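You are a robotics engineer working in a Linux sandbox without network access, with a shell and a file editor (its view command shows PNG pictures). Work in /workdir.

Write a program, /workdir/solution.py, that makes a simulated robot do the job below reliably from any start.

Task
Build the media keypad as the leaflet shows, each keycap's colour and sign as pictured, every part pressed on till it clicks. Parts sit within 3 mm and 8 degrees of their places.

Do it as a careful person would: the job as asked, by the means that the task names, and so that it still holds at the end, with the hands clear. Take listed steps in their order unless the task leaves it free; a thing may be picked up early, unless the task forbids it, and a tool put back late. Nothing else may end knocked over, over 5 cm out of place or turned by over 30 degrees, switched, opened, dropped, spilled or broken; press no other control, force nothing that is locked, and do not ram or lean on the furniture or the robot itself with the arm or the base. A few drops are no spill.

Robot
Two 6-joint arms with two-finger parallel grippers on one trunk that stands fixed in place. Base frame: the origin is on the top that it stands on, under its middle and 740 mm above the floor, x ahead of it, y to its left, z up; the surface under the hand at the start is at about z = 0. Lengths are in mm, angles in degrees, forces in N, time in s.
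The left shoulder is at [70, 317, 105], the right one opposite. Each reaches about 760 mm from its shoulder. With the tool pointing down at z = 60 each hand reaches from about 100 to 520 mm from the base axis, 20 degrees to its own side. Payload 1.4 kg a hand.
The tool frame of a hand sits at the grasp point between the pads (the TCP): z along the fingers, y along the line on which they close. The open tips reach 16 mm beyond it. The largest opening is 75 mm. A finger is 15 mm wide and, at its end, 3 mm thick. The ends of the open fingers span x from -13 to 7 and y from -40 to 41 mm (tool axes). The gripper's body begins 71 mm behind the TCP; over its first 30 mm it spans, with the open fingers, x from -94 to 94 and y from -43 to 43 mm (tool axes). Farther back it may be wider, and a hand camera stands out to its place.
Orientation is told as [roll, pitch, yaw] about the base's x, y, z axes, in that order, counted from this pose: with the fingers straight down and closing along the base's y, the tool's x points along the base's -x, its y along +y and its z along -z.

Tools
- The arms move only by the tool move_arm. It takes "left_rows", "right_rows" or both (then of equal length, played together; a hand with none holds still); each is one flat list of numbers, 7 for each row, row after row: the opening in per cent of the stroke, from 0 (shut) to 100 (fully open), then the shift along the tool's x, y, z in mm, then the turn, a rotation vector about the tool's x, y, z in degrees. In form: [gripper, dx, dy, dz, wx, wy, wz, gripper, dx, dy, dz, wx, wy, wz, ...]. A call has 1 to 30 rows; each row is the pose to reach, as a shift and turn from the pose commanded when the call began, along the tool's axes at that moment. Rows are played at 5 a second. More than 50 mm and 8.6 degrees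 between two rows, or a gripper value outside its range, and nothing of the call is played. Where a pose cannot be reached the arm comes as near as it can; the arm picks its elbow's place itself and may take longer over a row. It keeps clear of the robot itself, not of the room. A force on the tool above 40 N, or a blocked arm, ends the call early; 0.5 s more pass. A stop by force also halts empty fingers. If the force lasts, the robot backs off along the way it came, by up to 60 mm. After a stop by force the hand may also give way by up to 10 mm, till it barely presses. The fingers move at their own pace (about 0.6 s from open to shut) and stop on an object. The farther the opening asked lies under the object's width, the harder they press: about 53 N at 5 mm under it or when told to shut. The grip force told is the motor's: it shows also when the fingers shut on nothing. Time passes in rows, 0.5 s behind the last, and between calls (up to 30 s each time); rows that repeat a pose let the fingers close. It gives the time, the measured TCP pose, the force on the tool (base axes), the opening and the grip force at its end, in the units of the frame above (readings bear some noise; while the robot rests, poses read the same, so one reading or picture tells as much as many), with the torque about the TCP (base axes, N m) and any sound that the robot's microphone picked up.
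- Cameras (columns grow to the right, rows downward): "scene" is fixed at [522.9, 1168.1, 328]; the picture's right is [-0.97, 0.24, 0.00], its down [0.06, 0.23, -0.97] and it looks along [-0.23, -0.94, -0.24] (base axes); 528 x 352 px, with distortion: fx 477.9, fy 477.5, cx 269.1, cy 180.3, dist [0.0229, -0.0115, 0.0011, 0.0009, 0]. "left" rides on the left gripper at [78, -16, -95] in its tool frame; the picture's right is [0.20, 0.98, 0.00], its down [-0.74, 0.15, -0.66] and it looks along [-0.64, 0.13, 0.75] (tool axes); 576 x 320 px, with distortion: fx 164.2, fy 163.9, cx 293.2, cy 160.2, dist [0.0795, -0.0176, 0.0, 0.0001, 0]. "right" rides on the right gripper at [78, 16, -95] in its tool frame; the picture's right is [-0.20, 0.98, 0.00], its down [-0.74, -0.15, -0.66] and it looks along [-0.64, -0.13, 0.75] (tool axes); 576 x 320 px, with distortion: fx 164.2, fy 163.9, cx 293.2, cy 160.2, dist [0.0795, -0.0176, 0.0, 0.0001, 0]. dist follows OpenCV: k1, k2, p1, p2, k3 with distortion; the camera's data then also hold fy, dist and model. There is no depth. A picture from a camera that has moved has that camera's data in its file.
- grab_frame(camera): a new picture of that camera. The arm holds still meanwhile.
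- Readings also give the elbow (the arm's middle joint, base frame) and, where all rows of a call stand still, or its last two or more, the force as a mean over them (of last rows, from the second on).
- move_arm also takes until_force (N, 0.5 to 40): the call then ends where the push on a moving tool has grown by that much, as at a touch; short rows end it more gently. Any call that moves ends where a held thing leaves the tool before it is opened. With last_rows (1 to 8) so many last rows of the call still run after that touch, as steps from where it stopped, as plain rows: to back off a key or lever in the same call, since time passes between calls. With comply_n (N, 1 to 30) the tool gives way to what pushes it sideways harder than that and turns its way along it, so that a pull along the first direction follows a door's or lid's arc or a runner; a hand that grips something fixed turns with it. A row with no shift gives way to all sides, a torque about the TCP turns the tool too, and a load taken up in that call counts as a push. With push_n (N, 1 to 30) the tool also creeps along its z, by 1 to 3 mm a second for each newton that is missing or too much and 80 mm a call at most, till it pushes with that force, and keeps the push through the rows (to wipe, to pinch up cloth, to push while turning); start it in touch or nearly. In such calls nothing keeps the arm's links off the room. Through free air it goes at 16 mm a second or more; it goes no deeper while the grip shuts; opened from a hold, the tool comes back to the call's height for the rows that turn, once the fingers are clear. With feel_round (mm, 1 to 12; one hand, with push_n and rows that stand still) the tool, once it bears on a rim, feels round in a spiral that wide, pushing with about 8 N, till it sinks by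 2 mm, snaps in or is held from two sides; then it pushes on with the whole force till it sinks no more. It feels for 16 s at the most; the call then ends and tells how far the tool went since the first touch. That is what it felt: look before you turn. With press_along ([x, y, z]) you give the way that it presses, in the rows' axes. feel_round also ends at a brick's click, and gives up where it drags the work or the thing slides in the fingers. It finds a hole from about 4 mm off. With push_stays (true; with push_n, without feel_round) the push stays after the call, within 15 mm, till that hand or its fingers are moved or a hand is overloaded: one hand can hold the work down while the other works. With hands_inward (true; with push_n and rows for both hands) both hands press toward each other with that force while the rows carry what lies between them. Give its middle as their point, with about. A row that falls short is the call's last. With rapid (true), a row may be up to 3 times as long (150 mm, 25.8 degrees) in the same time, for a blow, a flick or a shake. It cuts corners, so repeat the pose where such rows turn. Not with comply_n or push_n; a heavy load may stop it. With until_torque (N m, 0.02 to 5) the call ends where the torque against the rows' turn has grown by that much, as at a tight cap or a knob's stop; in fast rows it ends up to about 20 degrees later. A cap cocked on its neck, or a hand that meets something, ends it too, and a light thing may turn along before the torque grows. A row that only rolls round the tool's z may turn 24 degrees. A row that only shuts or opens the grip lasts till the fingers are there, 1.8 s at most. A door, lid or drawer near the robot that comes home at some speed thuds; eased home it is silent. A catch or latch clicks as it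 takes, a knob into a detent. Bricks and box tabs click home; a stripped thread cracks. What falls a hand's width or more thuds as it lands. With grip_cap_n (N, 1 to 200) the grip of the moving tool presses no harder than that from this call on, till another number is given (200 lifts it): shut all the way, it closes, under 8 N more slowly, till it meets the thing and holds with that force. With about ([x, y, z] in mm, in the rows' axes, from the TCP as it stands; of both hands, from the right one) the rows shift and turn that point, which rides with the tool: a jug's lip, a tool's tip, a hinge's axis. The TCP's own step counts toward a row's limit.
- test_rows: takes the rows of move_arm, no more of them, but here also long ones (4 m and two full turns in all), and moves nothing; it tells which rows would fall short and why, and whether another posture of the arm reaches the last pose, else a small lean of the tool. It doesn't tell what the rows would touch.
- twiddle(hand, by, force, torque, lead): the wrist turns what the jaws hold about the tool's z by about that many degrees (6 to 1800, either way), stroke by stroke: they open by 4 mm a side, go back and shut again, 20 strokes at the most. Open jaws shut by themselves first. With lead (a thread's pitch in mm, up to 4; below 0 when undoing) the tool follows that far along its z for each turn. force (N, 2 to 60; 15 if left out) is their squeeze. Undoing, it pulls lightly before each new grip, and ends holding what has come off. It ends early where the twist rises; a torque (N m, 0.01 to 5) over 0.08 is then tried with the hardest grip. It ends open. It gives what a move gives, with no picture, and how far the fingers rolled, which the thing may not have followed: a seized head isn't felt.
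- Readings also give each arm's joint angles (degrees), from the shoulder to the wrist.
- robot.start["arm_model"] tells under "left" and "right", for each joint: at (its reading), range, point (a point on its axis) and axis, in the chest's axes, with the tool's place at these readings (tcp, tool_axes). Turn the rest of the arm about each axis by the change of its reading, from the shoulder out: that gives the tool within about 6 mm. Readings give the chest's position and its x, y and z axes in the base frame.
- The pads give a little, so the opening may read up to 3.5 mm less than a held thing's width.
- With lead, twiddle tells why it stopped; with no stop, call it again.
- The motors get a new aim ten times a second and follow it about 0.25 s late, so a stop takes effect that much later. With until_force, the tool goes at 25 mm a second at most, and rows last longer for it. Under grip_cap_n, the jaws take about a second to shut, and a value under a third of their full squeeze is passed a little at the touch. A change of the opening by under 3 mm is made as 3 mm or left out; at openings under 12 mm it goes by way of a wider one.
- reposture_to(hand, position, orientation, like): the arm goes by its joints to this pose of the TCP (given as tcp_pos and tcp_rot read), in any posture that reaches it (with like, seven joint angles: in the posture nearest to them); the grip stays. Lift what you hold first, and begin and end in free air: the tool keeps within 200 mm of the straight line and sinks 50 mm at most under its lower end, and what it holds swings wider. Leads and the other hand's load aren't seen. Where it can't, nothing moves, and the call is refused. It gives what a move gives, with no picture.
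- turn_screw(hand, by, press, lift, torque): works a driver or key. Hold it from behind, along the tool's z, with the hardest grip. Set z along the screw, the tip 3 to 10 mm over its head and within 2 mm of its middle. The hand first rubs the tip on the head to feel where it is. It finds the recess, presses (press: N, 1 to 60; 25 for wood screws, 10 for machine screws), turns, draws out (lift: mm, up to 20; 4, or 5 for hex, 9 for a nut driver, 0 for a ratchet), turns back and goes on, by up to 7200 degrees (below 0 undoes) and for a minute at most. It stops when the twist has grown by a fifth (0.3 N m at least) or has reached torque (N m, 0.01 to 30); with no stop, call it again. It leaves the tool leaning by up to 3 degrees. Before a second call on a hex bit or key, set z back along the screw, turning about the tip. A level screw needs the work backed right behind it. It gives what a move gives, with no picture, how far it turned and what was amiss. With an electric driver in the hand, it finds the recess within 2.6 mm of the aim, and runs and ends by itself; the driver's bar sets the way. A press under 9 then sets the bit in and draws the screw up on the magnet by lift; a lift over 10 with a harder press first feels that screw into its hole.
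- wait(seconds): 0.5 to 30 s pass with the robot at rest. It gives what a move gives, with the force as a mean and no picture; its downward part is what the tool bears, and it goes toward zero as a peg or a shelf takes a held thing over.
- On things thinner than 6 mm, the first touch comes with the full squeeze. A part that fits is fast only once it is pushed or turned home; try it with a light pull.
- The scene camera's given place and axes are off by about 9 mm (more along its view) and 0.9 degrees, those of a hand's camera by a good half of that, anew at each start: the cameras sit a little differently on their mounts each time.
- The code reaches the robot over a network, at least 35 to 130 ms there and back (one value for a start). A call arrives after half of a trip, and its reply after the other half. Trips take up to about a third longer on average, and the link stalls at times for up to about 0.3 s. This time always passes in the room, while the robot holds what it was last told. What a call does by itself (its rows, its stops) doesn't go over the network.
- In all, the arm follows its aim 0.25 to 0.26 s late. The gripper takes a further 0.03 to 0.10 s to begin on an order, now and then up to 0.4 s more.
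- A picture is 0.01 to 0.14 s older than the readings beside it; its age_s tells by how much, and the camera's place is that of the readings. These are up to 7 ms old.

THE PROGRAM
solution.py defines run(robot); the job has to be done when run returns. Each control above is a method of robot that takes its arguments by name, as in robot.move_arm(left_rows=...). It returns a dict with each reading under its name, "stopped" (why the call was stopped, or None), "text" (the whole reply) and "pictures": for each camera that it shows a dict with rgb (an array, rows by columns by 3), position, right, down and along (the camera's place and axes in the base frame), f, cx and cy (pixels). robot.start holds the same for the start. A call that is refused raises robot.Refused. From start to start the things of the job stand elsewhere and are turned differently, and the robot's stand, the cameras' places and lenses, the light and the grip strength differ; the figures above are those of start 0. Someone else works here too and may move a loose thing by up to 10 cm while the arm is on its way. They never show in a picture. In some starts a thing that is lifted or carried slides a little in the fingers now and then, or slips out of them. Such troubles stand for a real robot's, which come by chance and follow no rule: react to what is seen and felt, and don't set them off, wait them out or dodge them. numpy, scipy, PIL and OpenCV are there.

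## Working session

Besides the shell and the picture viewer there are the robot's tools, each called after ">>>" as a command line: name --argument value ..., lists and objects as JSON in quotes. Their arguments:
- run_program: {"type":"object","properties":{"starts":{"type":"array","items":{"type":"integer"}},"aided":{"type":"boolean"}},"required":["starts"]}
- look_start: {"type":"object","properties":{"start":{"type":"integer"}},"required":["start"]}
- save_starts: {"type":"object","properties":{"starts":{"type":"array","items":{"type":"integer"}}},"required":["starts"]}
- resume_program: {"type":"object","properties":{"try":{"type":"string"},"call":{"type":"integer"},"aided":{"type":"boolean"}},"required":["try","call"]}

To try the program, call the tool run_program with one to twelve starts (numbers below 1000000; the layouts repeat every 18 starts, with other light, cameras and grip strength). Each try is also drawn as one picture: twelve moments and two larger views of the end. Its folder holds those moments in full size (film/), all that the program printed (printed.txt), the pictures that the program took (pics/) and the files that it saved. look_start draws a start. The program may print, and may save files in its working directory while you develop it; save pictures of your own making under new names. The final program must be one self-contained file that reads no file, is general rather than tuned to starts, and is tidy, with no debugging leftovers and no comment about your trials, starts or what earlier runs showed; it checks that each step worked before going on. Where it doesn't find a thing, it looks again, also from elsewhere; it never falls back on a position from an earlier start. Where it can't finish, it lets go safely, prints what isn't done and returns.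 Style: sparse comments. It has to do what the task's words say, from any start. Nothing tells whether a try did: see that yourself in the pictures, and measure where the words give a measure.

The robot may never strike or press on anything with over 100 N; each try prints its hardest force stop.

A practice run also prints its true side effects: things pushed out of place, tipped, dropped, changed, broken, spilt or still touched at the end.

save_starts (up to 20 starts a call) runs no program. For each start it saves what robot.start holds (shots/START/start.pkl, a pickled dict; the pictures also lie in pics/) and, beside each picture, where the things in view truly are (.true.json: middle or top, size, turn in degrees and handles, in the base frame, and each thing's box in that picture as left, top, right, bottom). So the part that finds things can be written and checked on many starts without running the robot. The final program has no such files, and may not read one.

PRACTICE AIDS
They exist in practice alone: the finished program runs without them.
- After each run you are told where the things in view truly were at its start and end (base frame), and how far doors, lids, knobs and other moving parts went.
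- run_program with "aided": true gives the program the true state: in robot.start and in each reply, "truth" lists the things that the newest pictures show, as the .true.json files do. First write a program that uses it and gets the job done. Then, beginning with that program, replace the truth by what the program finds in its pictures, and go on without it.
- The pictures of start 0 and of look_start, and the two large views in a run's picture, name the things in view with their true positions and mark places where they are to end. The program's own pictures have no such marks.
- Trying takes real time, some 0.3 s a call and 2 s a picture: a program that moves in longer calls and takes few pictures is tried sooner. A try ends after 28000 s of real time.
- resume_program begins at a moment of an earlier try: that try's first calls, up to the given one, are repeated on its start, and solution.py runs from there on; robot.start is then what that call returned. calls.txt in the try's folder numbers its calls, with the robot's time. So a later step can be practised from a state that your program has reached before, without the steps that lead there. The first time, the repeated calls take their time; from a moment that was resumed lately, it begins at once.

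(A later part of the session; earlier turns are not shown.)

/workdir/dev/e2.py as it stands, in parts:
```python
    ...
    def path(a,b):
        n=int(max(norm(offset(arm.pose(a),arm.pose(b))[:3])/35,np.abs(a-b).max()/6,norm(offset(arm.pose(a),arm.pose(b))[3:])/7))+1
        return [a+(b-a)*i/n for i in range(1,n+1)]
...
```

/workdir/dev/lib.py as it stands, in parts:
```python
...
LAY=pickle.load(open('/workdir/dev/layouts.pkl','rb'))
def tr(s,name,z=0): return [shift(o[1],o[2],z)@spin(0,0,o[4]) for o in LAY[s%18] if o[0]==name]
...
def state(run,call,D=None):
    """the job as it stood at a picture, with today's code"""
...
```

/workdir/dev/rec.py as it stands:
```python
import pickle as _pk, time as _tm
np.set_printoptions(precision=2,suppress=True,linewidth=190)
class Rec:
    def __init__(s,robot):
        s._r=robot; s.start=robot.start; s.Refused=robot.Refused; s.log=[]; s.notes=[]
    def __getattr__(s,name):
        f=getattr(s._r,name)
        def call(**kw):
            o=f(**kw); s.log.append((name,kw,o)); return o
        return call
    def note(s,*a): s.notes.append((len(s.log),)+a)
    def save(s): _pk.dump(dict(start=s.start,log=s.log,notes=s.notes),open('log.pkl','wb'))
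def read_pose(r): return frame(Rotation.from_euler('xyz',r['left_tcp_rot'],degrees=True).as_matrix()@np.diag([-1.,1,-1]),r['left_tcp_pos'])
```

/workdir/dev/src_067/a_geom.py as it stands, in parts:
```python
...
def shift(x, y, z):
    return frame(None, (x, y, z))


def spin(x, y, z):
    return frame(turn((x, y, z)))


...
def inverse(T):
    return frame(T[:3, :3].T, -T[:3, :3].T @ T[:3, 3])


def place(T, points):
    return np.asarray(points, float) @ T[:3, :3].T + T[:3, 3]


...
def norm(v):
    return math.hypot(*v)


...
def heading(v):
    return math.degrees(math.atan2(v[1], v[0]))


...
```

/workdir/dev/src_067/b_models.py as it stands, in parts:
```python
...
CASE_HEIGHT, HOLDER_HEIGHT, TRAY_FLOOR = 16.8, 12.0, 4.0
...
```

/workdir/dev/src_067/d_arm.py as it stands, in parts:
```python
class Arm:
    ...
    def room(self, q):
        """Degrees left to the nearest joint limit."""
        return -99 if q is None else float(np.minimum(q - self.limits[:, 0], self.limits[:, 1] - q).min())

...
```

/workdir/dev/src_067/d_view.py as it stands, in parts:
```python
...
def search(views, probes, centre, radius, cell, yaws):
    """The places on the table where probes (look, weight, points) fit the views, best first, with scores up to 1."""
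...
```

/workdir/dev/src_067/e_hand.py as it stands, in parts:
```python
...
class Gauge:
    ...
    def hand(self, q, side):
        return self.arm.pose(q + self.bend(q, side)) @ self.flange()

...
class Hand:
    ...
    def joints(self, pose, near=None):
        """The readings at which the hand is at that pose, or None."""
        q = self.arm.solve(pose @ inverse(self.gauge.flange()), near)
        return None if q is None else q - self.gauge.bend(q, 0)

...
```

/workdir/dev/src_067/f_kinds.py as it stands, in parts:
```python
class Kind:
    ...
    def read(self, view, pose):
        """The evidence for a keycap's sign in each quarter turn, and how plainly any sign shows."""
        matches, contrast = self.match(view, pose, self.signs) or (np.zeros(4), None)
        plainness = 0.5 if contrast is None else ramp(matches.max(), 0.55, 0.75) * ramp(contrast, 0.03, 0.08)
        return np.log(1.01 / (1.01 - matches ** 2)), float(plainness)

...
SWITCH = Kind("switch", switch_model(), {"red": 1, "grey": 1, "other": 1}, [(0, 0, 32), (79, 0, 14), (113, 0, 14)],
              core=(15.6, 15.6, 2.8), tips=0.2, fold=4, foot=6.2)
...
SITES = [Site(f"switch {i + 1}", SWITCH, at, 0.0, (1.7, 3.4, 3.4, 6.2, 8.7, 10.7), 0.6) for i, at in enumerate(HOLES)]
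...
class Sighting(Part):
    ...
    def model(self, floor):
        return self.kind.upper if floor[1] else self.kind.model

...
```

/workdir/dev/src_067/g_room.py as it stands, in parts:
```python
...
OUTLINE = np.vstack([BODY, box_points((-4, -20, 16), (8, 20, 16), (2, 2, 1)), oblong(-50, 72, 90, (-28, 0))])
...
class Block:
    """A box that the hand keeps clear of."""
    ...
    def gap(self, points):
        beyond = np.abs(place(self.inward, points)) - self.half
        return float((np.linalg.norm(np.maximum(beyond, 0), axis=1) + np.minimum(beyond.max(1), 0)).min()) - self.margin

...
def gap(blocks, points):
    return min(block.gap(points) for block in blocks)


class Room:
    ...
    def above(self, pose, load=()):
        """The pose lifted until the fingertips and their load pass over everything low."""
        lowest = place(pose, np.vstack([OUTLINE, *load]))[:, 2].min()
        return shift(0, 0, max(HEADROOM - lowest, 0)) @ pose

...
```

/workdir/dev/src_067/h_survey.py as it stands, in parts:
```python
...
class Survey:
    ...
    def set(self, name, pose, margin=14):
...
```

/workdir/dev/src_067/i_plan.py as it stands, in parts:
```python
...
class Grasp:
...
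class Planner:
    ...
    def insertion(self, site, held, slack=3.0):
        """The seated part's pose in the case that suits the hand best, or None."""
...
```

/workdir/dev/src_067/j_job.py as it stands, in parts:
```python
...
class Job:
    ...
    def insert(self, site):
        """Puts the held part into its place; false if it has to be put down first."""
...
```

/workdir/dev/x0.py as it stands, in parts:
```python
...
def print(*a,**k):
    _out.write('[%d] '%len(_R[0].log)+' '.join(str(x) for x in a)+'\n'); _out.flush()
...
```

```bash
cd /workdir && cat src/i_plan.py; cat dev/lib.py
```

```text
def hand_frame(closing, pitch):
    """The hand's attitude that closes along a direction, pitched away from its camera."""
    down = unit(closing * closing[2] - Z)
    return frame(np.c_[cross(closing, down), closing, down]) @ spin(0, -pitch, 0)


PITCHES = (0, 7, -7, 14, -14, 21, -21, 28, -28, 34, -34, 40, 45, 50)
UPS = np.array([hand_frame(Y, pitch)[2, :3] for pitch in PITCHES[:-1]])


class Held:
    """A part between the fingers: its pose in the hand, and whether that is known well."""

    def __init__(self, kind, pose, sure=True, votes=0):
        self.kind, self.pose, self.sure, self.votes, self.baulked = kind, pose, sure, votes, False

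    def reread(self, view):
        """Reads a keycap's sign again; true if it now seems to point another way."""
        if not self.kind.marks:
            return False
        votes = self.votes + self.kind.read(view, view.hand @ self.pose)[0]
        self.votes, self.pose = np.roll(votes, -votes.argmax()), self.pose @ spin(0, 0, 90 * votes.argmax())
        return votes.argmax() > 0


class Grasp:
    def __init__(self, kind, core, faces, closing, pitch, aside):
        self.kind, self.core, self.faces, self.pitch = kind, core, faces, pitch
        self.width, self.skew = faces[1], angle(closing, core[:3, 1])
        attitude = hand_frame(closing, pitch)
        deeper = max(abs(pitch) / 20, abs(pitch) / 7 - 2)
        point = core[:3, 3] + Z * (kind.tips - faces[2] / 2 - deeper) + cross(closing, -Z) * aside
        self.pose = shift(*point) @ attitude @ shift(-1.85 - 6 * np.clip(pitch / 30, -1, 1), 0, -16)

    def held(self, hand, pose):
        """The part's pose in the hand once the fingers have squared and centred it."""
        core = inverse(pose) @ self.core
        squared_core = inverse(hand) @ pose @ core
        squared_core = nudge(squared_core, np.r_[0, -squared_core[1, 3], 0, swing(squared_core[:3, 1], Y)])
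        return squared_core @ inverse(core)

    def cover(self):
        """The area of a gripped face that lies on a pad."""
        length, _, height = self.faces
        x, _, z = place(inverse(self.pose) @ self.core, FACE * (length, 0, height)).T
        return length * height * float(((z < 15.5) & (x < 7.5) & (x > z - 20)).mean())


FACE = box_points((-0.45, 0, -0.44), (0.45, 0, 0.44), (10, 1, 8))


class Planner:
    """Chooses grasps, ways into the case, and places to put a part down for a better grasp."""

    def __init__(self, survey):
        self.survey, self.room, self.hand = survey, survey.room, survey.hand
        self.failed, self.left = [], []

    def insertion(self, site, held, slack=3.0):
        """The seated part's pose in the case that suits the hand best, or None."""
        if place(inverse(held), TIPS)[:, 2].min() < -3.2 or site.kind is SWITCH and held[0, 2] > 0.18:
            return None
        options, load, case = [], [place(held, site.kind.model.corners)], self.survey.places["case"]
        for a in range(0, 360, 360 // site.kind.fold):
            way = site.pose @ spin(0, 0, a) @ inverse(held)
            pose, bare = case @ way, case @ shift(*site.bare - site.pose[:3, 3]) @ way
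            poses = pose, self.room.above(pose, load), self.room.above(bare, load)
            if (angle(way[:3, 2], -Z) < 18 and (abs(way[1, 1]) > 0.9 or site.at not in HOLES)
                    and self.room.reaches(*poses, slack=slack)):
                options.append((abs(self.hand.joints(pose)[5]), a))
        return site.pose @ spin(0, 0, min(options)[1]) if options else None

    def candidates(self, kind, pose, exact):
        round_part = kind.fold > 4
        for a in range(0, 360, 15 if round_part else 90):
            core = pose @ spin(0, 0, a) @ shift(0, 0, kind.core[2] / 2)
            faces, axis = np.array(kind.core)[[1, 0, 2] if a % 180 == 90 else [0, 1, 2]], core[:3, 1]
            slope = 90 - angle(axis, Z)
            twists = (0,) if exact or round_part and pose[2, 2] > 0.8 else (0, 14, -14, 27, -27)
            for twist, rise in itertools.product(twists, {slope} if exact else {slope, 0, 10, -10}):
                closing = turn(Z * (heading(axis) + twist)) @ turn(-Y * rise) @ X
                if abs(rise) < 32 and angle(closing, axis) < 30:
                    for pitch, aside in itertools.product(PITCHES, (0,) if exact else (0, 4, -4)):
                        grasp = Grasp(kind, core, faces, closing, pitch, aside)
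                        grasp.inside = grasp.held(grasp.pose, pose)
                        left = math.degrees(math.acos(min((UPS @ grasp.inside[:3, :3] @ kind.home).max(), 1)))
                        grasp.direct = grasp.skew < 3 and not aside and angle(grasp.inside[:3, 2], -Z) < 15.5
                        grasp.cost = (grasp.skew / 7 + abs(pitch) / 25 + abs(rise) / 8 + abs(aside) / 3
                                      + max(left - 10, 0) / 8 + 6 * (not grasp.direct))
                        yield grasp

    def weigh(self, grasp, site, pose, blocks):
        """Adds what the surroundings cost, lifting the grasp clear of them."""
        if not self.room.reaches(grasp.pose, self.room.above(grasp.pose)):
            return math.inf
        corners = place(inverse(grasp.pose) @ pose, grasp.kind.model.corners)
        nominal, options = grasp.pose, []
        for spare, aside, extra in ((4.5, 2.5, 0), (3, 1.8, 1.5), (2.2, 1.0, 4)):
            opening = 2 * (np.abs(corners[:, 1]).max() + spare)
            points = place(nominal, np.vstack([fingers_at(opening, (opening + grasp.width) / 2, grasp.width), BODY]))
            room = self.room.headroom(blocks, points, aside)
            lift = max(0.5 - room, 0)
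            grasp.pose = shift(0, 0, lift) @ nominal
            cover = grasp.cover()
            edgy = self.room.headroom(blocks, place(nominal, fingers_at(opening)), -1) > room + 1
            if cover > 1.5:
                cost = extra + max(22 - cover, 0) / 5 + 8 / cover + 2 * edgy
                options.append((cost, spare, opening, lift, None if edgy else room + lift))
        if not options:
            return math.inf
        cost, grasp.spare, grasp.opening, lift, grasp.drop = min(options, key=lambda option: option[0])
        grasp.pose = shift(0, 0, lift) @ nominal
        held = grasp.held(grasp.pose, pose)
        if grasp.direct and self.insertion(site, held, -12) is None:
            cost += 6 if self.insertion(site, held, 0) is None else 2
        steps = [offset(grasp.pose, other) for other in self.failed]
        cost += 3 * sum(norm(step[:2]) < 12 and norm(step[3:]) < 12 for step in steps)
        q = self.hand.joints(grasp.pose)
        return grasp.cost + cost + max(12 - self.hand.arm.room(q), 0) / 8 + max(STRAIGHT + 10 - q[2], 0) / 15

    def grasp(self, site, pose, part=None, exact=False, like=None):
        """The best grasp of a part lying at a pose, or None."""
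        blocks, queue = self.room.blocks(pose[:3, 3], part), []
        for number, grasp in enumerate(self.candidates(site.kind, pose, exact)):
            grasp.cost += 0 if like is None else min(norm(offset(grasp.pose, like.pose)[3:]) / 10, 2)
            heapq.heappush(queue, (grasp.cost, number, False, grasp))
        while queue and queue[0][0] < math.inf:
            _, number, weighed, grasp = heapq.heappop(queue)
            if not weighed:
                grasp.cost = self.weigh(grasp, site, pose, blocks)
                heapq.heappush(queue, (grasp.cost, number, True, grasp))
            elif self.hand.clears(grasp.pose):
                return grasp
        return None

    def stroke(self, part):
        """Where the shut hand, leant far outward, sets down behind a distant part and draws it to."""
        spot, blocks = part.centre * (1, 1, 0), self.room.blocks(part.centre, part)
        if norm(spot - self.room.arm.root) < 620:
            return None, None
        facing = shift(*spot) @ spin(0, 0, heading(spot - self.room.arm.root))
        points = np.vstack([fingers_at(0), box_points((-94, -43, -101), (94, 43, -71), (9, 2, 2))])
        for way, behind, swerve, lean, yaw in itertools.product(
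                (80, 60, 40), (1.3, 0.7), (0, 30, -30), range(35, 61, 5), (90, -90)):
            path = [facing @ spin(0, 0, swerve) @ shift(x, 0, 0) for x in np.linspace(0, -way, 6)]
            beyond = facing[:3, :3] @ turn(Z * swerve) @ X * behind * part.kind.radius
            attitude = frame(facing[:3, :3]) @ spin(0, -lean, 0) @ spin(0, 0, yaw) @ DOWN @ shift(-1.85, 0, -16.8)
            poses = [shift(*step[:3, 3] + beyond) @ attitude for step in path]
            if (all(block.gap([step[:3, 3] for step in path]) > 1.5 * part.kind.radius for block in blocks)
                    and all(self.room.headroom(blocks, place(pose, points), 4) > -3 for pose in poses)
                    and self.room.reaches(poses[0], raised(poses[0], 28), self.room.above(poses[-1]))):
                return poses[0], poses[-1]
        return None, None

    def spots(self):
        """Free places on the table, the roomiest first."""
        root, options = self.room.arm.root, []
        green = 5 * cv2.distanceTransform(np.pad(np.uint8(self.survey.green > 0.5), (0, 1)), cv2.DIST_L2, 5)
        for reach, towards in itertools.product(range(220, 420, 20), range(-55, 70, 5)):
            spot = root + turn(Z * towards) @ X * reach
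            free = min(gap(self.room.blocks(spot) + list(self.room.tall.values()), [spot + 2 * Z]), 60,
                       green[max(int(spot[0] / 5), 0), max(int(spot[1] / 5), 0)])
            if free > 25:
                tried = sum(norm((pose[:3, 3] - spot)[:2]) < 40 for pose in self.failed)
                way = norm(spot - self.hand.pose[:3, 3])
                options.append((abs(reach - 310) / 8 + way / 40 + 20 * tried - free, spot))
        chosen = []
        for _, spot in sorted(options, key=lambda option: option[0]):
            if all(norm(spot - other) > 60 for other in chosen):
                chosen.append(spot)
        return chosen[:5]

    def put_down(self, site, held):
        """The hand's pose that leaves the part on the table as handy as can be."""
        kind, options = held.kind, []
        corners = place(held.pose, kind.model.corners)
        points = np.vstack([corners, fingers_at(self.hand.width, self.hand.width + 10)])
        for rank, spot in enumerate(self.spots()):
            blocks = self.room.blocks(spot)
            for yaw in (0, 30, -30, 60, -60, 90, -90):
                closing = turn(Z * (heading(spot - self.room.arm.root) + yaw)) @ Y
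                attitudes = [hand_frame(closing, pitch) for pitch in PITCHES[:-1]]
                tried = 0
                for attitude in sorted(attitudes, key=lambda T: angle((T @ held.pose)[:3, :3] @ kind.home, Z)):
                    middle = kind.centre(attitude @ held.pose)
                    pose = shift(*(spot - middle)[:2], -place(attitude, points)[:, 2].min()) @ attitude
                    rest, doubt = kind.settled(pose @ held.pose)
                    if (tried < 2 and doubt < 1 and self.room.headroom(blocks, place(pose, BODY), 8) > 8
                            and self.room.headroom(blocks, place(pose, points), 8) > -0.1
                            and self.room.reaches(pose, self.room.above(pose, [corners]))):
                        tried += 1
                        after = self.grasp(site, rest, exact=True)
                        again = sum(norm(offset(pose, other)[3:]) < 20 for other in self.left)
                        cost = rank + 5 * doubt + abs(yaw) / 60 + 2 * again + (after.cost if after else 30)
                        options.append((cost, pose, rest))
            if options and min(option[0] for option in options) < rank + 5:
                break
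        if not options:
            raise Stuck("no free place to put a part down")
        return min(options, key=lambda option: option[0])[1:]


import os; os.environ["OPENBLAS_NUM_THREADS"]="1"
import sys,pickle,time
sys.path.insert(0,'/workdir/dev')
import view as V
for f in ('a_geom','b_models','c_fit','d_arm','d_view','e_hand','f_kinds','f_things','g_room','h_survey','i_plan','j_job'): exec(open(f'/workdir/src/{f}.py').read(),globals())
np.set_printoptions(precision=2,suppress=True,linewidth=170)
cv2.setNumThreads(1)
_l={}

class PView:
    def __init__(s,pic,pose=None):
        k=(pic['f'],pic['cx']); 
        if k not in _l: _l[k]=Lens(pic)
        s.lens=_l[k]; s.rgb=pic['rgb'].astype(np.float32)
        s.pose=frame(squared(np.c_[pic['right'],pic['down'],pic['along']]),pic['position']) if pose is None else pose
        s.valid=np.ones(s.lens.shape,np.float32); s.ground=s.valid.copy(); s.light=1.0
    def pixels(s,P): return s.lens.project(place(inverse(s.pose),P))
def toolT(r): return frame(Rotation.from_euler('xyz',r['left_tcp_rot'],degrees=True).as_matrix()@np.diag([-1.,1,-1]),r['left_tcp_pos'])
def show(fit,k=4,i=0):
    p=fit.patches[i]; m,w,dr,_,_=p.compare(fit.pose)
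    im=np.hstack([p.rgb,dr*(0.3+0.7*w[...,None]),128+2*m*w[...,None]]).clip(0,255).astype(np.uint8)
    return cv2.resize(im[::-1,::-1],None,fx=k,fy=k,interpolation=cv2.INTER_NEAREST)
def calibrate(build,g,groups,poses,free,rounds=5,soft=30,sig=1.0,rot=0.05,every=3,P0=None):
    """groups: list of lists of views sharing one pose; build(g) or build(g,view)"""
    g=np.array(g,float); g0=g.copy(); poses=list(poses); n=len(free); P0=P0 or list(poses)
    B=(lambda g,k:build(g,k)) if build.__code__.co_argcount==2 else (lambda g,k:build(g))
    for it in range(rounds):
        S=np.eye(n)/sig**2; b=(g0-g)[free]/sig**2; tot=0; back=[]
        for k,vs in enumerate(groups):
            H=np.zeros((n+6,n+6)); r=np.zeros(n+6)
            for v in vs:
                m=B(g,v); ms=[]
                for j in free:
                    gg=g.copy(); gg[j]+=0.1; ms.append(B(gg,v))
                p=Patch(v,m,poses[k],7); e,w,_,_,cl=p.compare(poses[k]); use=(w>0)&(cl<0.995)
                J=[]
                for mm in ms:
                    p.model=mm; J.append((e-p.compare(poses[k])[0])[use]/0.1)
                p.model=m
                for j in range(6):
                    h=0.1 if j<3 else 0.1*57/m.radius
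                    J.append((e-p.compare(nudge(poses[k],np.eye(6)[j]*h))[0])[use]/h)
                J=np.stack(J,-1); er=(e[use]**2).sum(1)/soft**2; W=1/(1+er)/NOISE**2
                JW=(J*W[:,None,None]).reshape(-1,n+6); H+=JW.T@J.reshape(-1,n+6); r+=JW.T@e[use].ravel(); tot+=np.log1p(er).sum()
            K=np.diag([.05]*3+[rot]*3); r[n:]+=K@offset(P0[k],poses[k])
            Hi=np.linalg.inv(H[n:,n:]+K); S+=H[:n,:n]-H[:n,n:]@Hi@H[n:,:n]; b+=r[:n]-H[:n,n:]@Hi@r[n:]; back.append((Hi,H[n:,:n],r[n:]))
        d=np.linalg.solve(S+0.5*np.eye(n),b)*1.3; g[free]+=d
        poses=[nudge(T,Hi@(1.3*r-Hc@d)) for T,(Hi,Hc,r) in zip(poses,back)]
        if it%every==0 or it==rounds-1: print(it,round(tot),g,flush=True)
    print('sd',np.sqrt(np.diag(np.linalg.inv(S))))
    return g,poses
def wire(v,m,T,k=4):
    im=cv2.resize(v.rgb.astype(np.uint8),None,fx=k,fy=k,interpolation=cv2.INTER_CUBIC)
    for p in m.pieces:
        u=(v.pixels(place(T,p.points))+.5)*k-.5
        for a,b in p.edges: cv2.line(im,tuple(u[a].astype(int)),tuple(u[b].astype(int)),(255,0,0) if p.paints[0]!='mask' else (0,0,255))
    return im[::-1,::-1]
exec(open('/workdir/dev/rec.py').read())
LAY=pickle.load(open('/workdir/dev/layouts.pkl','rb'))
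def tr(s,name,z=0): return [shift(o[1],o[2],z)@spin(0,0,o[4]) for o in LAY[s%18] if o[0]==name]
DOWN=spin(0,180,0); BIG=((8,6),(4,6),(2,5),(1,8))
class Replay:
    Refused=KeyError
    """walks a log, keeping a Hand's state"""
    def __init__(s,run):
        s.D=V.load(run); s.start=s.D['start']; s.h=Hand(s); s.i=0; s.tags={n[0]:n[1:] for n in s.D['notes']}
    def grab_frame(s,camera): return s.D['log'][s.i][2]
    def __iter__(s):
        for s.i,(n,k,o) in enumerate(s.D['log']):
            if n=='grab_frame':
                if 'left' in o['pictures']: yield s.i+1,s.tags.get(s.i+1,(None,))[0]
            elif 'left_tcp_pos' in o: s.h.note(o,s.h.q)
def repose(h,v):
    v.hand=h.gauge.hand(v.q,v.side); v.pose=v.hand@h.mount; return v
import glob
def TL(s):
    return LAY[s%18]
def surveyed(run):
    """Survey with all logged views; gauge learnt from case and holder; M maps truth to gauge frame"""
    R=Replay(run); s=int(run.split('start')[1]); S=Survey(R); R.h=S.hand; S.truth={}; S.calls=[]
    for n,t in (('case','keypad case'),('holder','switch holder')): S.set(n,(tr(s,t) or [S.seek(n,[S.scene])])[0] if n=='case' else HOLD(s,R),50)
    for c,tag in R:
        v=S.look(); v.call=c; k=len(S.views)
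        for t in R.D['log'][c-1][2].get('truth',[]):
            if k<14: S.truth.setdefault(t['name'],{})[tuple(np.round(np.array(t['centre'])/12))]=t
        if k<=4: S.measure('case',case_model(),CASE_HEIGHT,v)
        elif k<=7:
            if 'holder' not in S.gauge.marks:
                p=S.places['holder']; S.set('holder',p if abs(wrap(heading(p[:3,0])+135))<90 else p@spin(0,0,180))
            S.measure('holder',holder_model(),12,v)
    for v in S.views: S.hand.locate(v)
    S.M=level(S.gauge.mark('case')@inverse(tr(s,'keypad case',CASE_HEIGHT)[0]),0); S.s=s; S.run=run
    S.truth={k:list(v.values()) for k,v in S.truth.items()}
    return S
RUNS=[d.split('/')[-1] for d in sorted(glob.glob('/workdir/runs/01[67]_*'))]

def HOLD(s,R):
    for n,k,o in R.D['log']:
        for t in o.get('truth',[]):
            if t['name']=='switch holder': return shift(*t['centre'][:2],0)@spin(0,0,t['yaw'])
class Halt(BaseException): pass
def rerun(run,upto):
    """runs the try's own program against its log, up to a call; gives its namespace and job"""
    D=V.load(run); ns={}; cwd=os.getcwd(); os.makedirs('/tmp/rr',exist_ok=True); os.chdir('/tmp/rr')
    exec(open(f'/workdir/runs/{run}/solution.py').read(),ns)
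    class Fake:
        start=D['start']; Refused=Exception; i=0
        def __getattr__(s,name):
            def call(**k):
                if Fake.i>=upto: raise Halt
                Fake.i+=1; assert D['log'][Fake.i-1][0]==name,(Fake.i,name); return D['log'][Fake.i-1][2]
            return call
    try: ns['run'](Fake())
    except Halt: pass
    os.chdir(cwd); return ns,ns['_R'][0].job
def state(run,call,D=None):
    """the job as it stood at a picture, with today's code"""
    R=Replay.__new__(Replay); R.D=D or V.load(run); R.start=R.D['start']; J=Job(R); S=J.survey
    st=[n[2] for n in R.D['notes'] if n[1]=='state' and n[0]==call][0]; h=S.hand
    h.gauge.state,h.gauge.spread,h.gauge.marks=st['gauge']; h.mount=st['mount']; h.q,h.side,h.width=st['q'],st['side'],st['width']; h.balance=st['balance']
    S.seated=SITES[:0]+[s for s in SITES if s.name in st['seated']]; S.probes['case']=case_probes(min(len(S.seated),6)); S.green=st.get('green',S.green)
    for n,p in st['places'].items(): S.set(n,p)
    K={k.name:k for k in KINDS}
    S.room.parts=[Part(K[n],p) for n,p in st['parts']]
    if st['held']: S.held=Held(K[st['held'][0]],st['held'][1])
    h.stay=lambda *a,**k: True
    R.i=call-1; v=S.look(); v.truth=R.D['log'][call-1][2].get('truth',[]); return J,v
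```

```bash
cd /workdir && cat src/d_arm.py | head -90; cat > /tmp/t1.py <<'E'
import sys; sys.path.insert(0,'/workdir/dev')
from lib import *
J,v=state('069_start361',217)
S=J.survey; R=J.room; h=J.hand
print(S.places['case'][:3,3],heading(S.places['case'][:3,0]), S.places['leaflet'][:3,3], heading(S.places['leaflet'][:3,0]), R.tall['leaflet'].margin)
held=S.held.pose; print(held)
for site in SITES:
    if site.kind is not SWITCH: break
    load=[place(held, site.kind.model.corners)]; case=S.places['case']
    for a in range(0,360,90):
        way=site.pose@spin(0,0,a)@inverse(held)
        pose,bare=case@way, case@shift(*site.bare-site.pose[:3,3])@way
        out=[]
        for p in (pose,R.above(pose,load),R.above(bare,load)):
            q=h.joints(p)
            out.append((None if q is None else round(h.arm.room(q),1), None if q is None else np.round(q[[4,5]]), {k:round(b.gap(place(p,OUTLINE))) for k,b in R.tall.items() if b.gap(place(p,OUTLINE))<20}))
        print(site.name,a,round(abs(way[1,1]),1),out)
E
python /tmp/t1.py
```

```text
class Arm:
    """Kinematics of the left arm, from the robot's own description."""

    JOINTS = [0, 1, 3, 4, 5, 6]

    def __init__(self, start):
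        model, chest = start["arm_model"]["left"], np.array(start["chest position"])
        self.rest, self.limits, self.points, self.axes = (
            np.array(model[key], float)[self.JOINTS] for key in ("at", "range", "point", "axis"))
        self.points += chest
        self.axes /= np.linalg.norm(self.axes, axis=1, keepdims=True)
        self.tool = frame(squared(np.array(model["tool_axes"]).T), model["tcp"] + chest)
        self.root = self.points[0] * (1, 1, 0)
        gap = self.points[4] - self.points[5]
        self.wrist = place(inverse(self.tool), self.points[5] + self.axes[5] * (gap @ self.axes[5]))
        self.length = np.linalg.norm(np.diff([*self.points[1:4], place(self.tool, self.wrist)], axis=0), axis=1).sum()

    def chain(self, q):
        """The tool's pose, and a point and the direction of each joint's axis."""
        R, t = np.eye(3), np.zeros(3)
        points, axes = np.empty((6, 3)), np.empty((6, 3))
        for i, step in enumerate(self.axes * (q - self.rest)[:, None]):
            points[i], axes[i] = R @ self.points[i] + t, R @ self.axes[i]
            R = R @ turn(step)
            t = points[i] - R @ self.points[i]
        return frame(R, t) @ self.tool, points, axes

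    def pose(self, q):
        return self.chain(q)[0]

    def rates(self, q, point=None):
        """The tool's pose, and how a point on it shifts and turns for a degree of each joint."""
        T, points, axes = self.chain(q)
        return T, np.vstack([np.radians(cross(axes, (T[:3, 3] if point is None else point) - points)).T, axes.T])

    def solve(self, T, near=None):
        """Joint angles for a pose, or None if it lies beyond the arm's length."""
        if norm(place(T, self.wrist) - self.points[1]) > self.length:
            return None
        if near is None:
            swung = heading(place(T, self.wrist) - self.root) - heading(place(self.tool, self.wrist) - self.root)
            near = np.array([self.rest[0] + wrap(swung) * self.axes[0, 2], 35, 120, 50, 90, 0])
            near[5] = turn_vector(T[:3, :3] @ self.pose(near)[:3, :3].T) @ self.chain(near)[2][5]
        q = np.array(near, float)
        for _ in range(25):
            now, J = self.rates(q)
            error = offset(T, now)
            if norm(error) < 0.01:
                q[5] = wrap(q[5])
                return q
            step = np.linalg.solve(J.T @ J + 1e-4 * np.eye(6), J.T @ error)
            q += step * min(1, 25 / np.abs(step).max())
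        return None

    def room(self, q):
        """Degrees left to the nearest joint limit."""
        return -99 if q is None else float(np.minimum(q - self.limits[:, 0], self.limits[:, 1] - q).min())

    def weight(self, q):
        """Gravity's torque at each joint."""
        T, p, axes = self.chain(q)
        centres = np.array([(p[1] + p[2]) / 2, (p[2] + p[3]) / 2, p[3], p[5], place(T, (-44, 0, -95))])
        loads = np.triu(np.ones((6, 5)), -1) * [1.4, 1.0, 0.5, 0.4, 0.7] * 9.81e-3
        return (cross(loads @ centres - loads.sum(1)[:, None] * p, -Z) * axes).sum(1)


[439.18 325.67  16.57] 122.85586621026744 [520.41 108.75   0.  ] -120.00000000000007 14Traceback (most recent call last):
  File "/tmp/t1.py", line 6, in <module>
    held=S.held.pose; print(held)
         ^^^^^^^^^^^
AttributeError: 'NoneType' object has no attribute 'pose'
```

View /workdir/runs/069_start361/film.png

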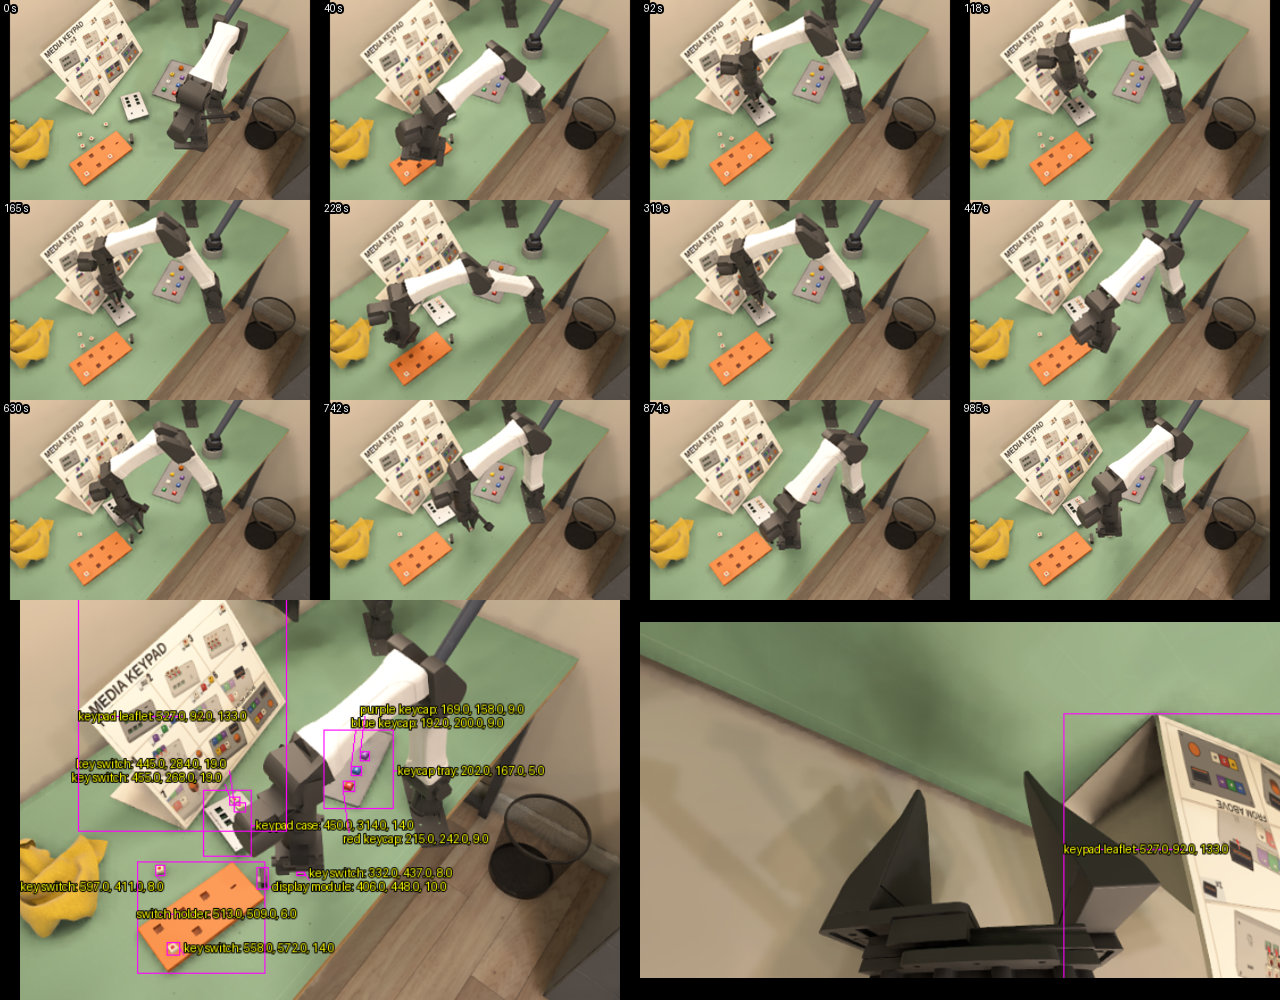

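```bash
cd /workdir && sed -i 's/^held=S.held.pose; print(held)/held=shift(1.85,0,16)@DOWN/' /tmp/t1.py && python /tmp/t1.py; python - <<'E'
import sys; sys.path.insert(0,'/workdir/dev')
from lib import *
J,v=state('069_start361',217); print(J.hand.arm.limits)
E
grep -n "HOLES\s*=\|SLOT\b.*=\|SHAFT.*=" src/*.py
```

```text
[439.18 325.67  16.57] 122.85586621026744 [520.41 108.75   0.  ] -120.00000000000007 14
switch 1 0 1.0 [(-7.1, array([ 88., 125.]), {'leaflet': 0}), (-7.1, array([ 88., 125.]), {'leaflet': 18}), (-6.4, array([ 88., 124.]), {'leaflet': 14})]
switch 1 90 0.0 [(-17.3, array([  88., -135.]), {'leaflet': 20}), (-17.3, array([  88., -135.]), {}), (-18.2, array([  88., -136.]), {})]
switch 1 180 1.0 [(25.2, array([ 87., -45.]), {'leaflet': -13}), (16.9, array([ 87., -45.]), {'leaflet': 6}), (15.9, array([ 87., -45.]), {'leaflet': 2})]
switch 1 270 0.0 [(24.4, array([87., 37.]), {'leaflet': 8}), (16.0, array([87., 37.]), {}), (14.7, array([87., 37.]), {})]
switch 2 0 1.0 [(-4.4, array([ 88., 122.]), {'leaflet': 15}), (-4.4, array([ 88., 122.]), {}), (-3.7, array([ 88., 122.]), {})]
switch 2 90 0.0 [(-19.8, array([  88., -138.]), {}), (-19.8, array([  88., -138.]), {}), (-20.7, array([  88., -139.]), {})]
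switch 2 180 1.0 [(26.8, array([ 87., -47.]), {'leaflet': 3}), (18.5, array([ 87., -47.]), {}), (17.6, array([ 87., -47.]), {'leaflet': 17})]
switch 2 270 0.0 [(25.8, array([87., 35.]), {}), (17.4, array([87., 35.]), {}), (16.3, array([87., 34.]), {})]
switch 3 0 1.0 [(-1.6, array([ 88., 120.]), {}), (-1.6, array([ 88., 120.]), {}), (-1.0, array([ 88., 119.]), {})]
switch 3 90 0.0 [(-22.4, array([  88., -140.]), {}), (-22.4, array([  88., -140.]), {}), (-23.3, array([  88., -141.]), {})]
switch 3 180 1.0 [(28.2, array([ 87., -49.]), {'leaflet': 18}), (19.8, array([ 87., -49.]), {}), (19.0, array([ 87., -50.]), {})]
switch 3 270 0.0 [(26.9, array([87., 33.]), {}), (18.6, array([87., 33.]), {}), (17.6, array([87., 32.]), {})]
switch 4 0 1.0 [(-4.3, array([ 88., 122.]), {'leaflet': -16}), (-4.3, array([ 88., 122.]), {'leaflet': 2}), (-4.9, array([ 88., 123.]), {'leaflet': 6})]
switch 4 90 0.0 [(-21.0, array([  88., -139.]), {'leaflet': 4}), (-21.0, array([  88., -139.]), {}), (-20.2, array([  88., -138.]), {})]
switch 4 180 1.0 [(20.6, array([ 87., -48.]), {'leaflet': -28}), (12.0, array([ 87., -48.]), {'leaflet': -10}), (13.3, array([ 87., -47.]), {'leaflet': -6})]
switch 4 270 0.0 [(18.8, array([87., 35.]), {'leaflet': -7}), (9.8, array([87., 35.]), {'leaflet': 11}), (11.5, array([87., 35.]), {'leaflet': 14})]
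switch 5 0 1.0 [(-1.8, array([ 88., 120.]), {'leaflet': -1}), (-1.8, array([ 88., 120.]), {'leaflet': 17}), (-2.4, array([ 88., 120.]), {})]
switch 5 90 0.0 [(-23.3, array([  88., -141.]), {'leaflet': 19}), (-23.3, array([  88., -141.]), {}), (-22.5, array([  88., -141.]), {})]
switch 5 180 1.0 [(22.5, array([ 87., -50.]), {'leaflet': -13}), (14.0, array([ 87., -50.]), {'leaflet': 5}), (15.2, array([ 87., -49.]), {'leaflet': 9})]
switch 5 270 0.0 [(20.5, array([87., 32.]), {'leaflet': 8}), (11.8, array([87., 32.]), {}), (13.4, array([87., 33.]), {})]
switch 6 0 1.0 [(0.8, array([ 88., 117.]), {'leaflet': 14}), (0.8, array([ 88., 117.]), {}), (0.3, array([ 88., 118.]), {})]
switch 6 90 0.0 [(-25.8, array([  88., -144.]), {}), (-25.8, array([  88., -144.]), {}), (-25.1, array([  88., -143.]), {})]
switch 6 180 1.0 [(24.2, array([ 87., -52.]), {'leaflet': 2}), (15.8, array([ 87., -52.]), {}), (16.9, array([ 87., -51.]), {})]
switch 6 270 0.0 [(22.0, array([87., 30.]), {}), (13.5, array([87., 30.]), {}), (14.9, array([87., 31.]), {})]
[[-148.  173.]
 [ -88.  118.]
 [   2.  175.]
 [ -88.   88.]
 [   2.  178.]
 [-118.  118.]]
src/b_models.py:65:HOLES = [(-23 + 19 * i, y) for y in (19.05, -19.05) for i in (-1, 0, 1)]
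src/b_models.py:66:SLOT, SLOT_BODY, SHAFT = (38.0, 25.0), (38.0, 20.0), (38.0, -19.5)
```

```bash
cd /workdir && cat > /tmp/t2.py <<'E'
import sys,re; sys.path.insert(0,'/workdir/dev')
from lib import *
n=0; seen=set()
for d in sorted(glob.glob('/workdir/runs/*/out.txt')):
    s=int(re.search(r'start(\d+)',d).group(1))
    if s in seen: continue
    t=open(d).read()
    m=re.search(r"survey \{'case': '\[([-\d]+) ([-\d]+) ([-\d]+)\]'",t)
    if not m: continue
    seen.add(s); n+=1
    c=tr(s,'keypad case')[0]; x,y,a=map(float,m.groups())
    if norm(c[:2,3]-(x,y))>33: print(d[14:26],s%18,c[:2,3],round(heading(c[:3,0])),'->',x,y,a, round(norm(c[:2,3]-(x,y))))
    for m in re.finditer(r"\[(\d+)\] found case \[([-\d]+) ([-\d]+) ([-\d]+)\]",t):
        if int(m.group(1))>20 and norm(np.array([x,y])-list(map(float,m.groups()[1:3])))>25: print('   later',d[14:26],m.groups(),x,y,a); break
print(n)
print(LAY[1])
E
python /tmp/t2.py
```

```text
   later 020_start8/o ('114', '426', '301', '174') 398.0 276.0 149.0
030_start155 11 [386. 308.] -94 -> 447.0 259.0 -106.0 78
038_start255 3 [367. 286.] 161 -> 297.0 344.0 159.0 91
038_start261 9 [353. 360.] 129 -> 296.0 362.0 130.0 57
069_start361 1 [388. 297.] 105 -> 439.0 325.0 123.0 58
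130
[('keypad case', 388.0, 297.0, 14.0, 105.0, 0), ('key switch', 597.0, 411.0, 8.0, 98.0, 0), ('key switch', 552.0, 433.0, 8.0, -30.0, 0), ('key switch', 582.0, 460.0, 8.0, 105.0, 0), ('key switch', 558.0, 572.0, 14.0, -144.0, 0), ('key switch', 501.0, 374.0, 8.0, -177.0, 0), ('key switch', 480.0, 515.0, 14.0, -144.0, 0), ('blue keycap', 192.0, 200.0, 9.0, -119.0, 0), ('green keycap', 257.0, 219.0, 9.0, -119.0, 0), ('purple keycap', 169.0, 158.0, 9.0, -119.0, 0), ('yellow keycap', 211.0, 135.0, 9.0, -119.0, 0), ('red keycap', 215.0, 242.0, 9.0, -119.0, 0), ('white keycap', 234.0, 177.0, 9.0, -119.0, 0), ('display module', 406.0, 448.0, 10.0, 93.0, 90), ('copper knob', 166.0, 102.0, 12.0, -119.0, 0), ('switch holder', 512.0, 509.0, 6.0, -144.0, 0), ('keycap tray', 202.0, 167.0, 5.0, -119.0, 0)]
```

```bash
cd /workdir && nproc && cat > /tmp/t3.py <<'E'
import sys,re; sys.path.insert(0,'/workdir/dev')
from lib import *
from multiprocessing import Pool
J,v=state('069_start361',217); S=J.survey; R=J.room; h=J.hand; P=J.planner
h.gauge.state[:]=0; S.seated=[]
LEAF={0:(471,92,-133),1:(527,92,-121),2:(458,100,-126),3:(488,116,-136),4:(552,135,-137),5:(490,58,-124),6:(458,34,-142),7:(469,94,-149),8:(484,58,-140),9:(524,124,-128),10:(462,0,-137),12:(455,65,-127),13:(537,108,-126),15:(488,28,-132),16:(479,-12,-134),17:(547,119,-130)}
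del LEAF[0]
def rect(T,w,d): return [place(T,(x,y,1)) for x in np.linspace(-w,w,9) for y in np.linspace(-d,d,7)]
def holds(kind):
    out=[]
    for a in (0,90,180,270):
      for p in (0,7,-7,14,-14):
        core=spin(0,0,a)@shift(0,0,kind.core[2]/2); faces=np.array(kind.core)[[1,0,2] if a%180==90 else [0,1,2]]
        g=Grasp(kind,core,faces,core[:3,1],p,0); out.append(inverse(g.pose))
      if kind.fold>1: break
    return out
def one(seed):
    r=np.random.default_rng(seed); L=int(r.choice(list(LEAF))); x,y,a=LEAF[L]
    S.set('leaflet',shift(x,y,0)@spin(0,0,a))
    c0=tr(L,'keypad case',CASE_HEIGHT)[0]
    for _ in range(100):
        d=r.uniform(45,100); t=r.uniform(0,6.3); c=shift(d*np.cos(t),d*np.sin(t),0)@c0@spin(0,0,r.uniform(-20,20))
        pts=rect(c,64,44)
        ok=R.low['leaflet'][0].gap(pts)>5
        for n,w,dd in (('switch holder',102,50),('keycap tray',115,65)):
            for T in tr(L,n) or ([shift(495,467,0)@spin(0,0,-135)] if 'hold' in n else []): ok&=Block(T,(-w,-dd,0),(w,dd,30)).gap(pts)>5
        if ok: break
    S.set('case',c)
    bad=[s.name for s in SITES if s.name in('switch 1','switch 2','switch 3','switch 4','switch 5','switch 6','blue keycap','purple keycap','yellow keycap','white keycap','display','knob') and all(P.insertion(s,hd) is None for hd in holds(s.kind))]
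    return L,np.round(c[:2,3]),round(heading(c[:3,0])),round(R.low['leaflet'][0].gap(pts)),round(norm(c[:2,3]-h.arm.root[:2])),bad
with Pool() as p: res=p.map(one,range(300))
bad=[r for r in res if r[-1]]
print(len(bad),len(res))
for r in bad[:40]: print(*r[:5],[b[:2]+b[-1] for b in r[5]])
E
time python /tmp/t3.py
```

```text
2
34 300
1 [438. 233.] 93 15 384 ['sw4', 'yep']
1 [413. 204.] 85 15 366 ['sw4']
2 [360. 218.] -58 15 311 ['blp', 'pup', 'yep', 'whp', 'diy']
1 [427. 238.] 99 15 372 ['sw4']
1 [438. 242.] 114 15 382 ['sw1', 'sw4', 'sw5', 'yep']
1 [437. 268.] 109 15 378 ['sw4']
12 [453. 273.] -54 15 394 ['sw3', 'blp', 'pup', 'yep', 'whp', 'diy', 'knb']
15 [458. 215.] -18 15 407 ['knb']
12 [392. 231.] -34 15 340 ['diy', 'knb']
3 [396. 199.] 142 15 351 ['sw1', 'sw2', 'sw3', 'sw4', 'sw5', 'sw6', 'blp', 'pup', 'yep']
4 [523. 295.] -39 15 463 ['blp', 'pup', 'yep', 'whp', 'diy', 'knb']
8 [438. 235.] 166 15 383 ['sw1', 'blp']
8 [430. 227.] 135 15 377 ['sw1']
8 [410. 176.] 140 15 371 ['sw1', 'sw2', 'sw4', 'sw5', 'blp', 'yep']
12 [409. 225.] -27 15 357 ['blp', 'pup', 'yep', 'whp', 'diy', 'knb']
12 [453. 278.] -48 15 394 ['blp', 'pup', 'yep', 'whp', 'diy', 'knb']
13 [230. 311.] -32 205 171 ['sw4', 'sw5', 'yep']
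1 [444. 240.] 114 15 389 ['sw1', 'sw4', 'sw5', 'blp', 'yep']
3 [396. 223.] 168 15 345 ['sw1', 'sw2', 'sw3', 'sw4', 'blp', 'yep']
2 [361. 232.] -59 15 308 ['diy']
3 [430. 285.] 178 15 370 ['sw1', 'blp']
3 [391. 230.] -180 15 339 ['sw1', 'sw2', 'blp']
13 [211. 347.] -39 243 158 ['yep']
12 [404. 236.] -34 15 350 ['diy', 'knb']
12 [482. 260.] -61 15 424 ['sw1', 'sw2', 'sw3', 'sw5', 'sw6', 'blp', 'pup', 'yep', 'whp', 'diy', 'knb']
3 [381. 216.] 164 15 332 ['sw1', 'sw2', 'sw4', 'blp', 'yep']
8 [393. 177.] 132 15 355 ['sw1', 'sw4', 'blp', 'yep']
4 [468. 267.] -72 15 410 ['diy']
8 [446. 221.] 134 15 394 ['sw1', 'sw4', 'blp', 'yep']
12 [454. 260.] -39 15 396 ['blp', 'pup', 'yep', 'whp', 'diy', 'knb']
3 [407. 196.] 175 15 363 ['sw1', 'sw2', 'sw3', 'sw4', 'sw5', 'sw6', 'blp', 'pup', 'yep', 'whp']
4 [462. 229.] -59 15 409 ['blp', 'pup', 'yep', 'whp', 'diy', 'knb']
4 [490. 286.] -42 15 430 ['diy', 'knb']
3 [414. 275.] 177 15 355 ['sw1', 'blp']
real	0m42.326s
user	1m21.843s
sys	0m0.214s
```

```bash
cd /workdir && sed -i 's/place(T,(x,y,1))/place(T,(x,y,-15.5))/' /tmp/t3.py && time python /tmp/t3.py
```

```text
2 300
13 [230. 311.] -32 205 171 ['sw4', 'sw5', 'yep']
13 [211. 347.] -39 242 158 ['yep']
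real	0m46.324s
user	1m26.622s
sys	0m0.203s
```

```bash
cd /workdir && cat > /tmp/t4.py <<'E'
src=open('/tmp/t3.py').read().split('def one')[0].replace('h.gauge.state[:]=0; S.seated=[]','')
exec(src)
def table():
  for s in SITES:
    out=[]
    for p,hd in zip((0,7,-7,14,-14)*4,holds(s.kind)):
        sl=next((sl for sl in (-12,0,3,6,10,15,20,30) if P.insertion(s,hd,sl) is not None),None)
        if sl is not None: out.append((p,sl))
    print(s.name,out)
print(R.low['leaflet'][0].gap(rect(S.places['case'],64,44)))
table()
h.gauge.state[:]=0
S.set('leaflet',shift(527,92,0)@spin(0,0,-121)); c=shift(450,314,CASE_HEIGHT)@spin(0,0,121); S.set('case',c)
print(R.low['leaflet'][0].gap(rect(c,64,44)))
table()
E
python /tmp/t4.py
```

```text
5.814035346336539
switch 1 [(0, 15), (7, 0), (-7, 30), (14, -12)]
switch 2 [(0, 0), (7, -12), (-7, 10), (14, -12)]
switch 3 [(0, -12), (7, -12), (-7, 0), (14, -12)]
switch 4 [(0, 30), (7, 20), (-7, 20), (14, 3)]
switch 5 [(0, 15), (7, 3), (-7, 15), (14, -12)]
switch 6 [(0, 0), (7, -12), (-7, 3), (14, -12)]
blue keycap [(-7, 30), (-14, 20), (0, 10), (7, 0), (-7, 30), (14, -12)]
green keycap [(0, 30), (-7, 20), (-14, 10), (0, 0), (7, -12), (-7, 6), (14, -12), (-14, 20)]
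purple keycap [(0, 20), (7, 30), (-7, 10), (-14, 0), (0, -12), (7, -12), (-7, 0), (14, -12), (-14, 3)]
yellow keycap [(0, 30), (-7, 20), (-14, 15), (0, 30), (7, 15), (14, 0)]
red keycap [(0, 20), (7, 30), (-7, 10), (-14, 3), (0, 10), (7, 0), (-7, 30), (14, -12)]
white keycap [(0, 10), (7, 20), (-7, 3), (14, 30), (-14, 0), (0, 0), (7, -12), (-7, 10), (14, -12), (-14, 20)]
display [(0, 0), (7, 10), (-7, -12), (14, 20), (-14, -12), (0, -12), (7, -12), (-7, -12), (14, -12), (-14, -12), (0, -12), (7, -12), (-7, -12), (14, -12), (-14, 10)]
knob [(0, -12), (7, -12), (-7, -12), (14, -12), (-14, -12)]
7.174940078544125
switch 1 [(0, 15), (7, 0), (-7, 10), (14, -12)]
switch 2 [(0, 0), (7, -12), (-7, 3), (14, -12)]
switch 3 [(0, -12), (7, -12), (-7, 0), (14, -12)]
switch 4 [(0, 15), (7, 15), (-7, 6), (14, 3)]
switch 5 [(0, 6), (7, 0), (-7, 0), (14, -12)]
switch 6 [(0, 0), (7, -12), (-7, -12), (14, -12)]
blue keycap [(0, 20), (7, 30), (-7, 10), (-14, 3), (0, 10), (7, 0), (-7, 20), (14, -12)]
green keycap [(0, 10), (7, 20), (-7, 3), (14, 30), (-14, 0), (0, 0), (7, -12), (-7, 6), (14, -12), (-14, 20)]
purple keycap [(0, 3), (7, 15), (-7, 0), (14, 30), (-14, -12), (0, -12), (7, -12), (-7, 0), (14, -12), (-14, 3)]
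yellow keycap [(0, 10), (7, 30), (-7, 3), (-14, 0), (0, 30), (7, 10), (14, 0)]
red keycap [(0, 3), (7, 15), (-7, 0), (14, 30), (-14, -12), (0, 10), (7, 0), (-7, 20), (14, -12)]
white keycap [(0, 0), (7, 6), (-7, -12), (14, 15), (-14, -12), (0, 0), (7, -12), (-7, 6), (14, -12), (-14, 20)]
display [(0, -12), (7, 0), (-7, -12), (14, 6), (-14, -12), (0, -12), (7, -12), (-7, -12), (14, -12), (-14, -12), (0, -12), (7, -12), (-7, 0), (14, -12), (-14, 30)]
knob [(0, -12), (7, -12), (-7, -12), (14, -12), (-14, -12)]
```

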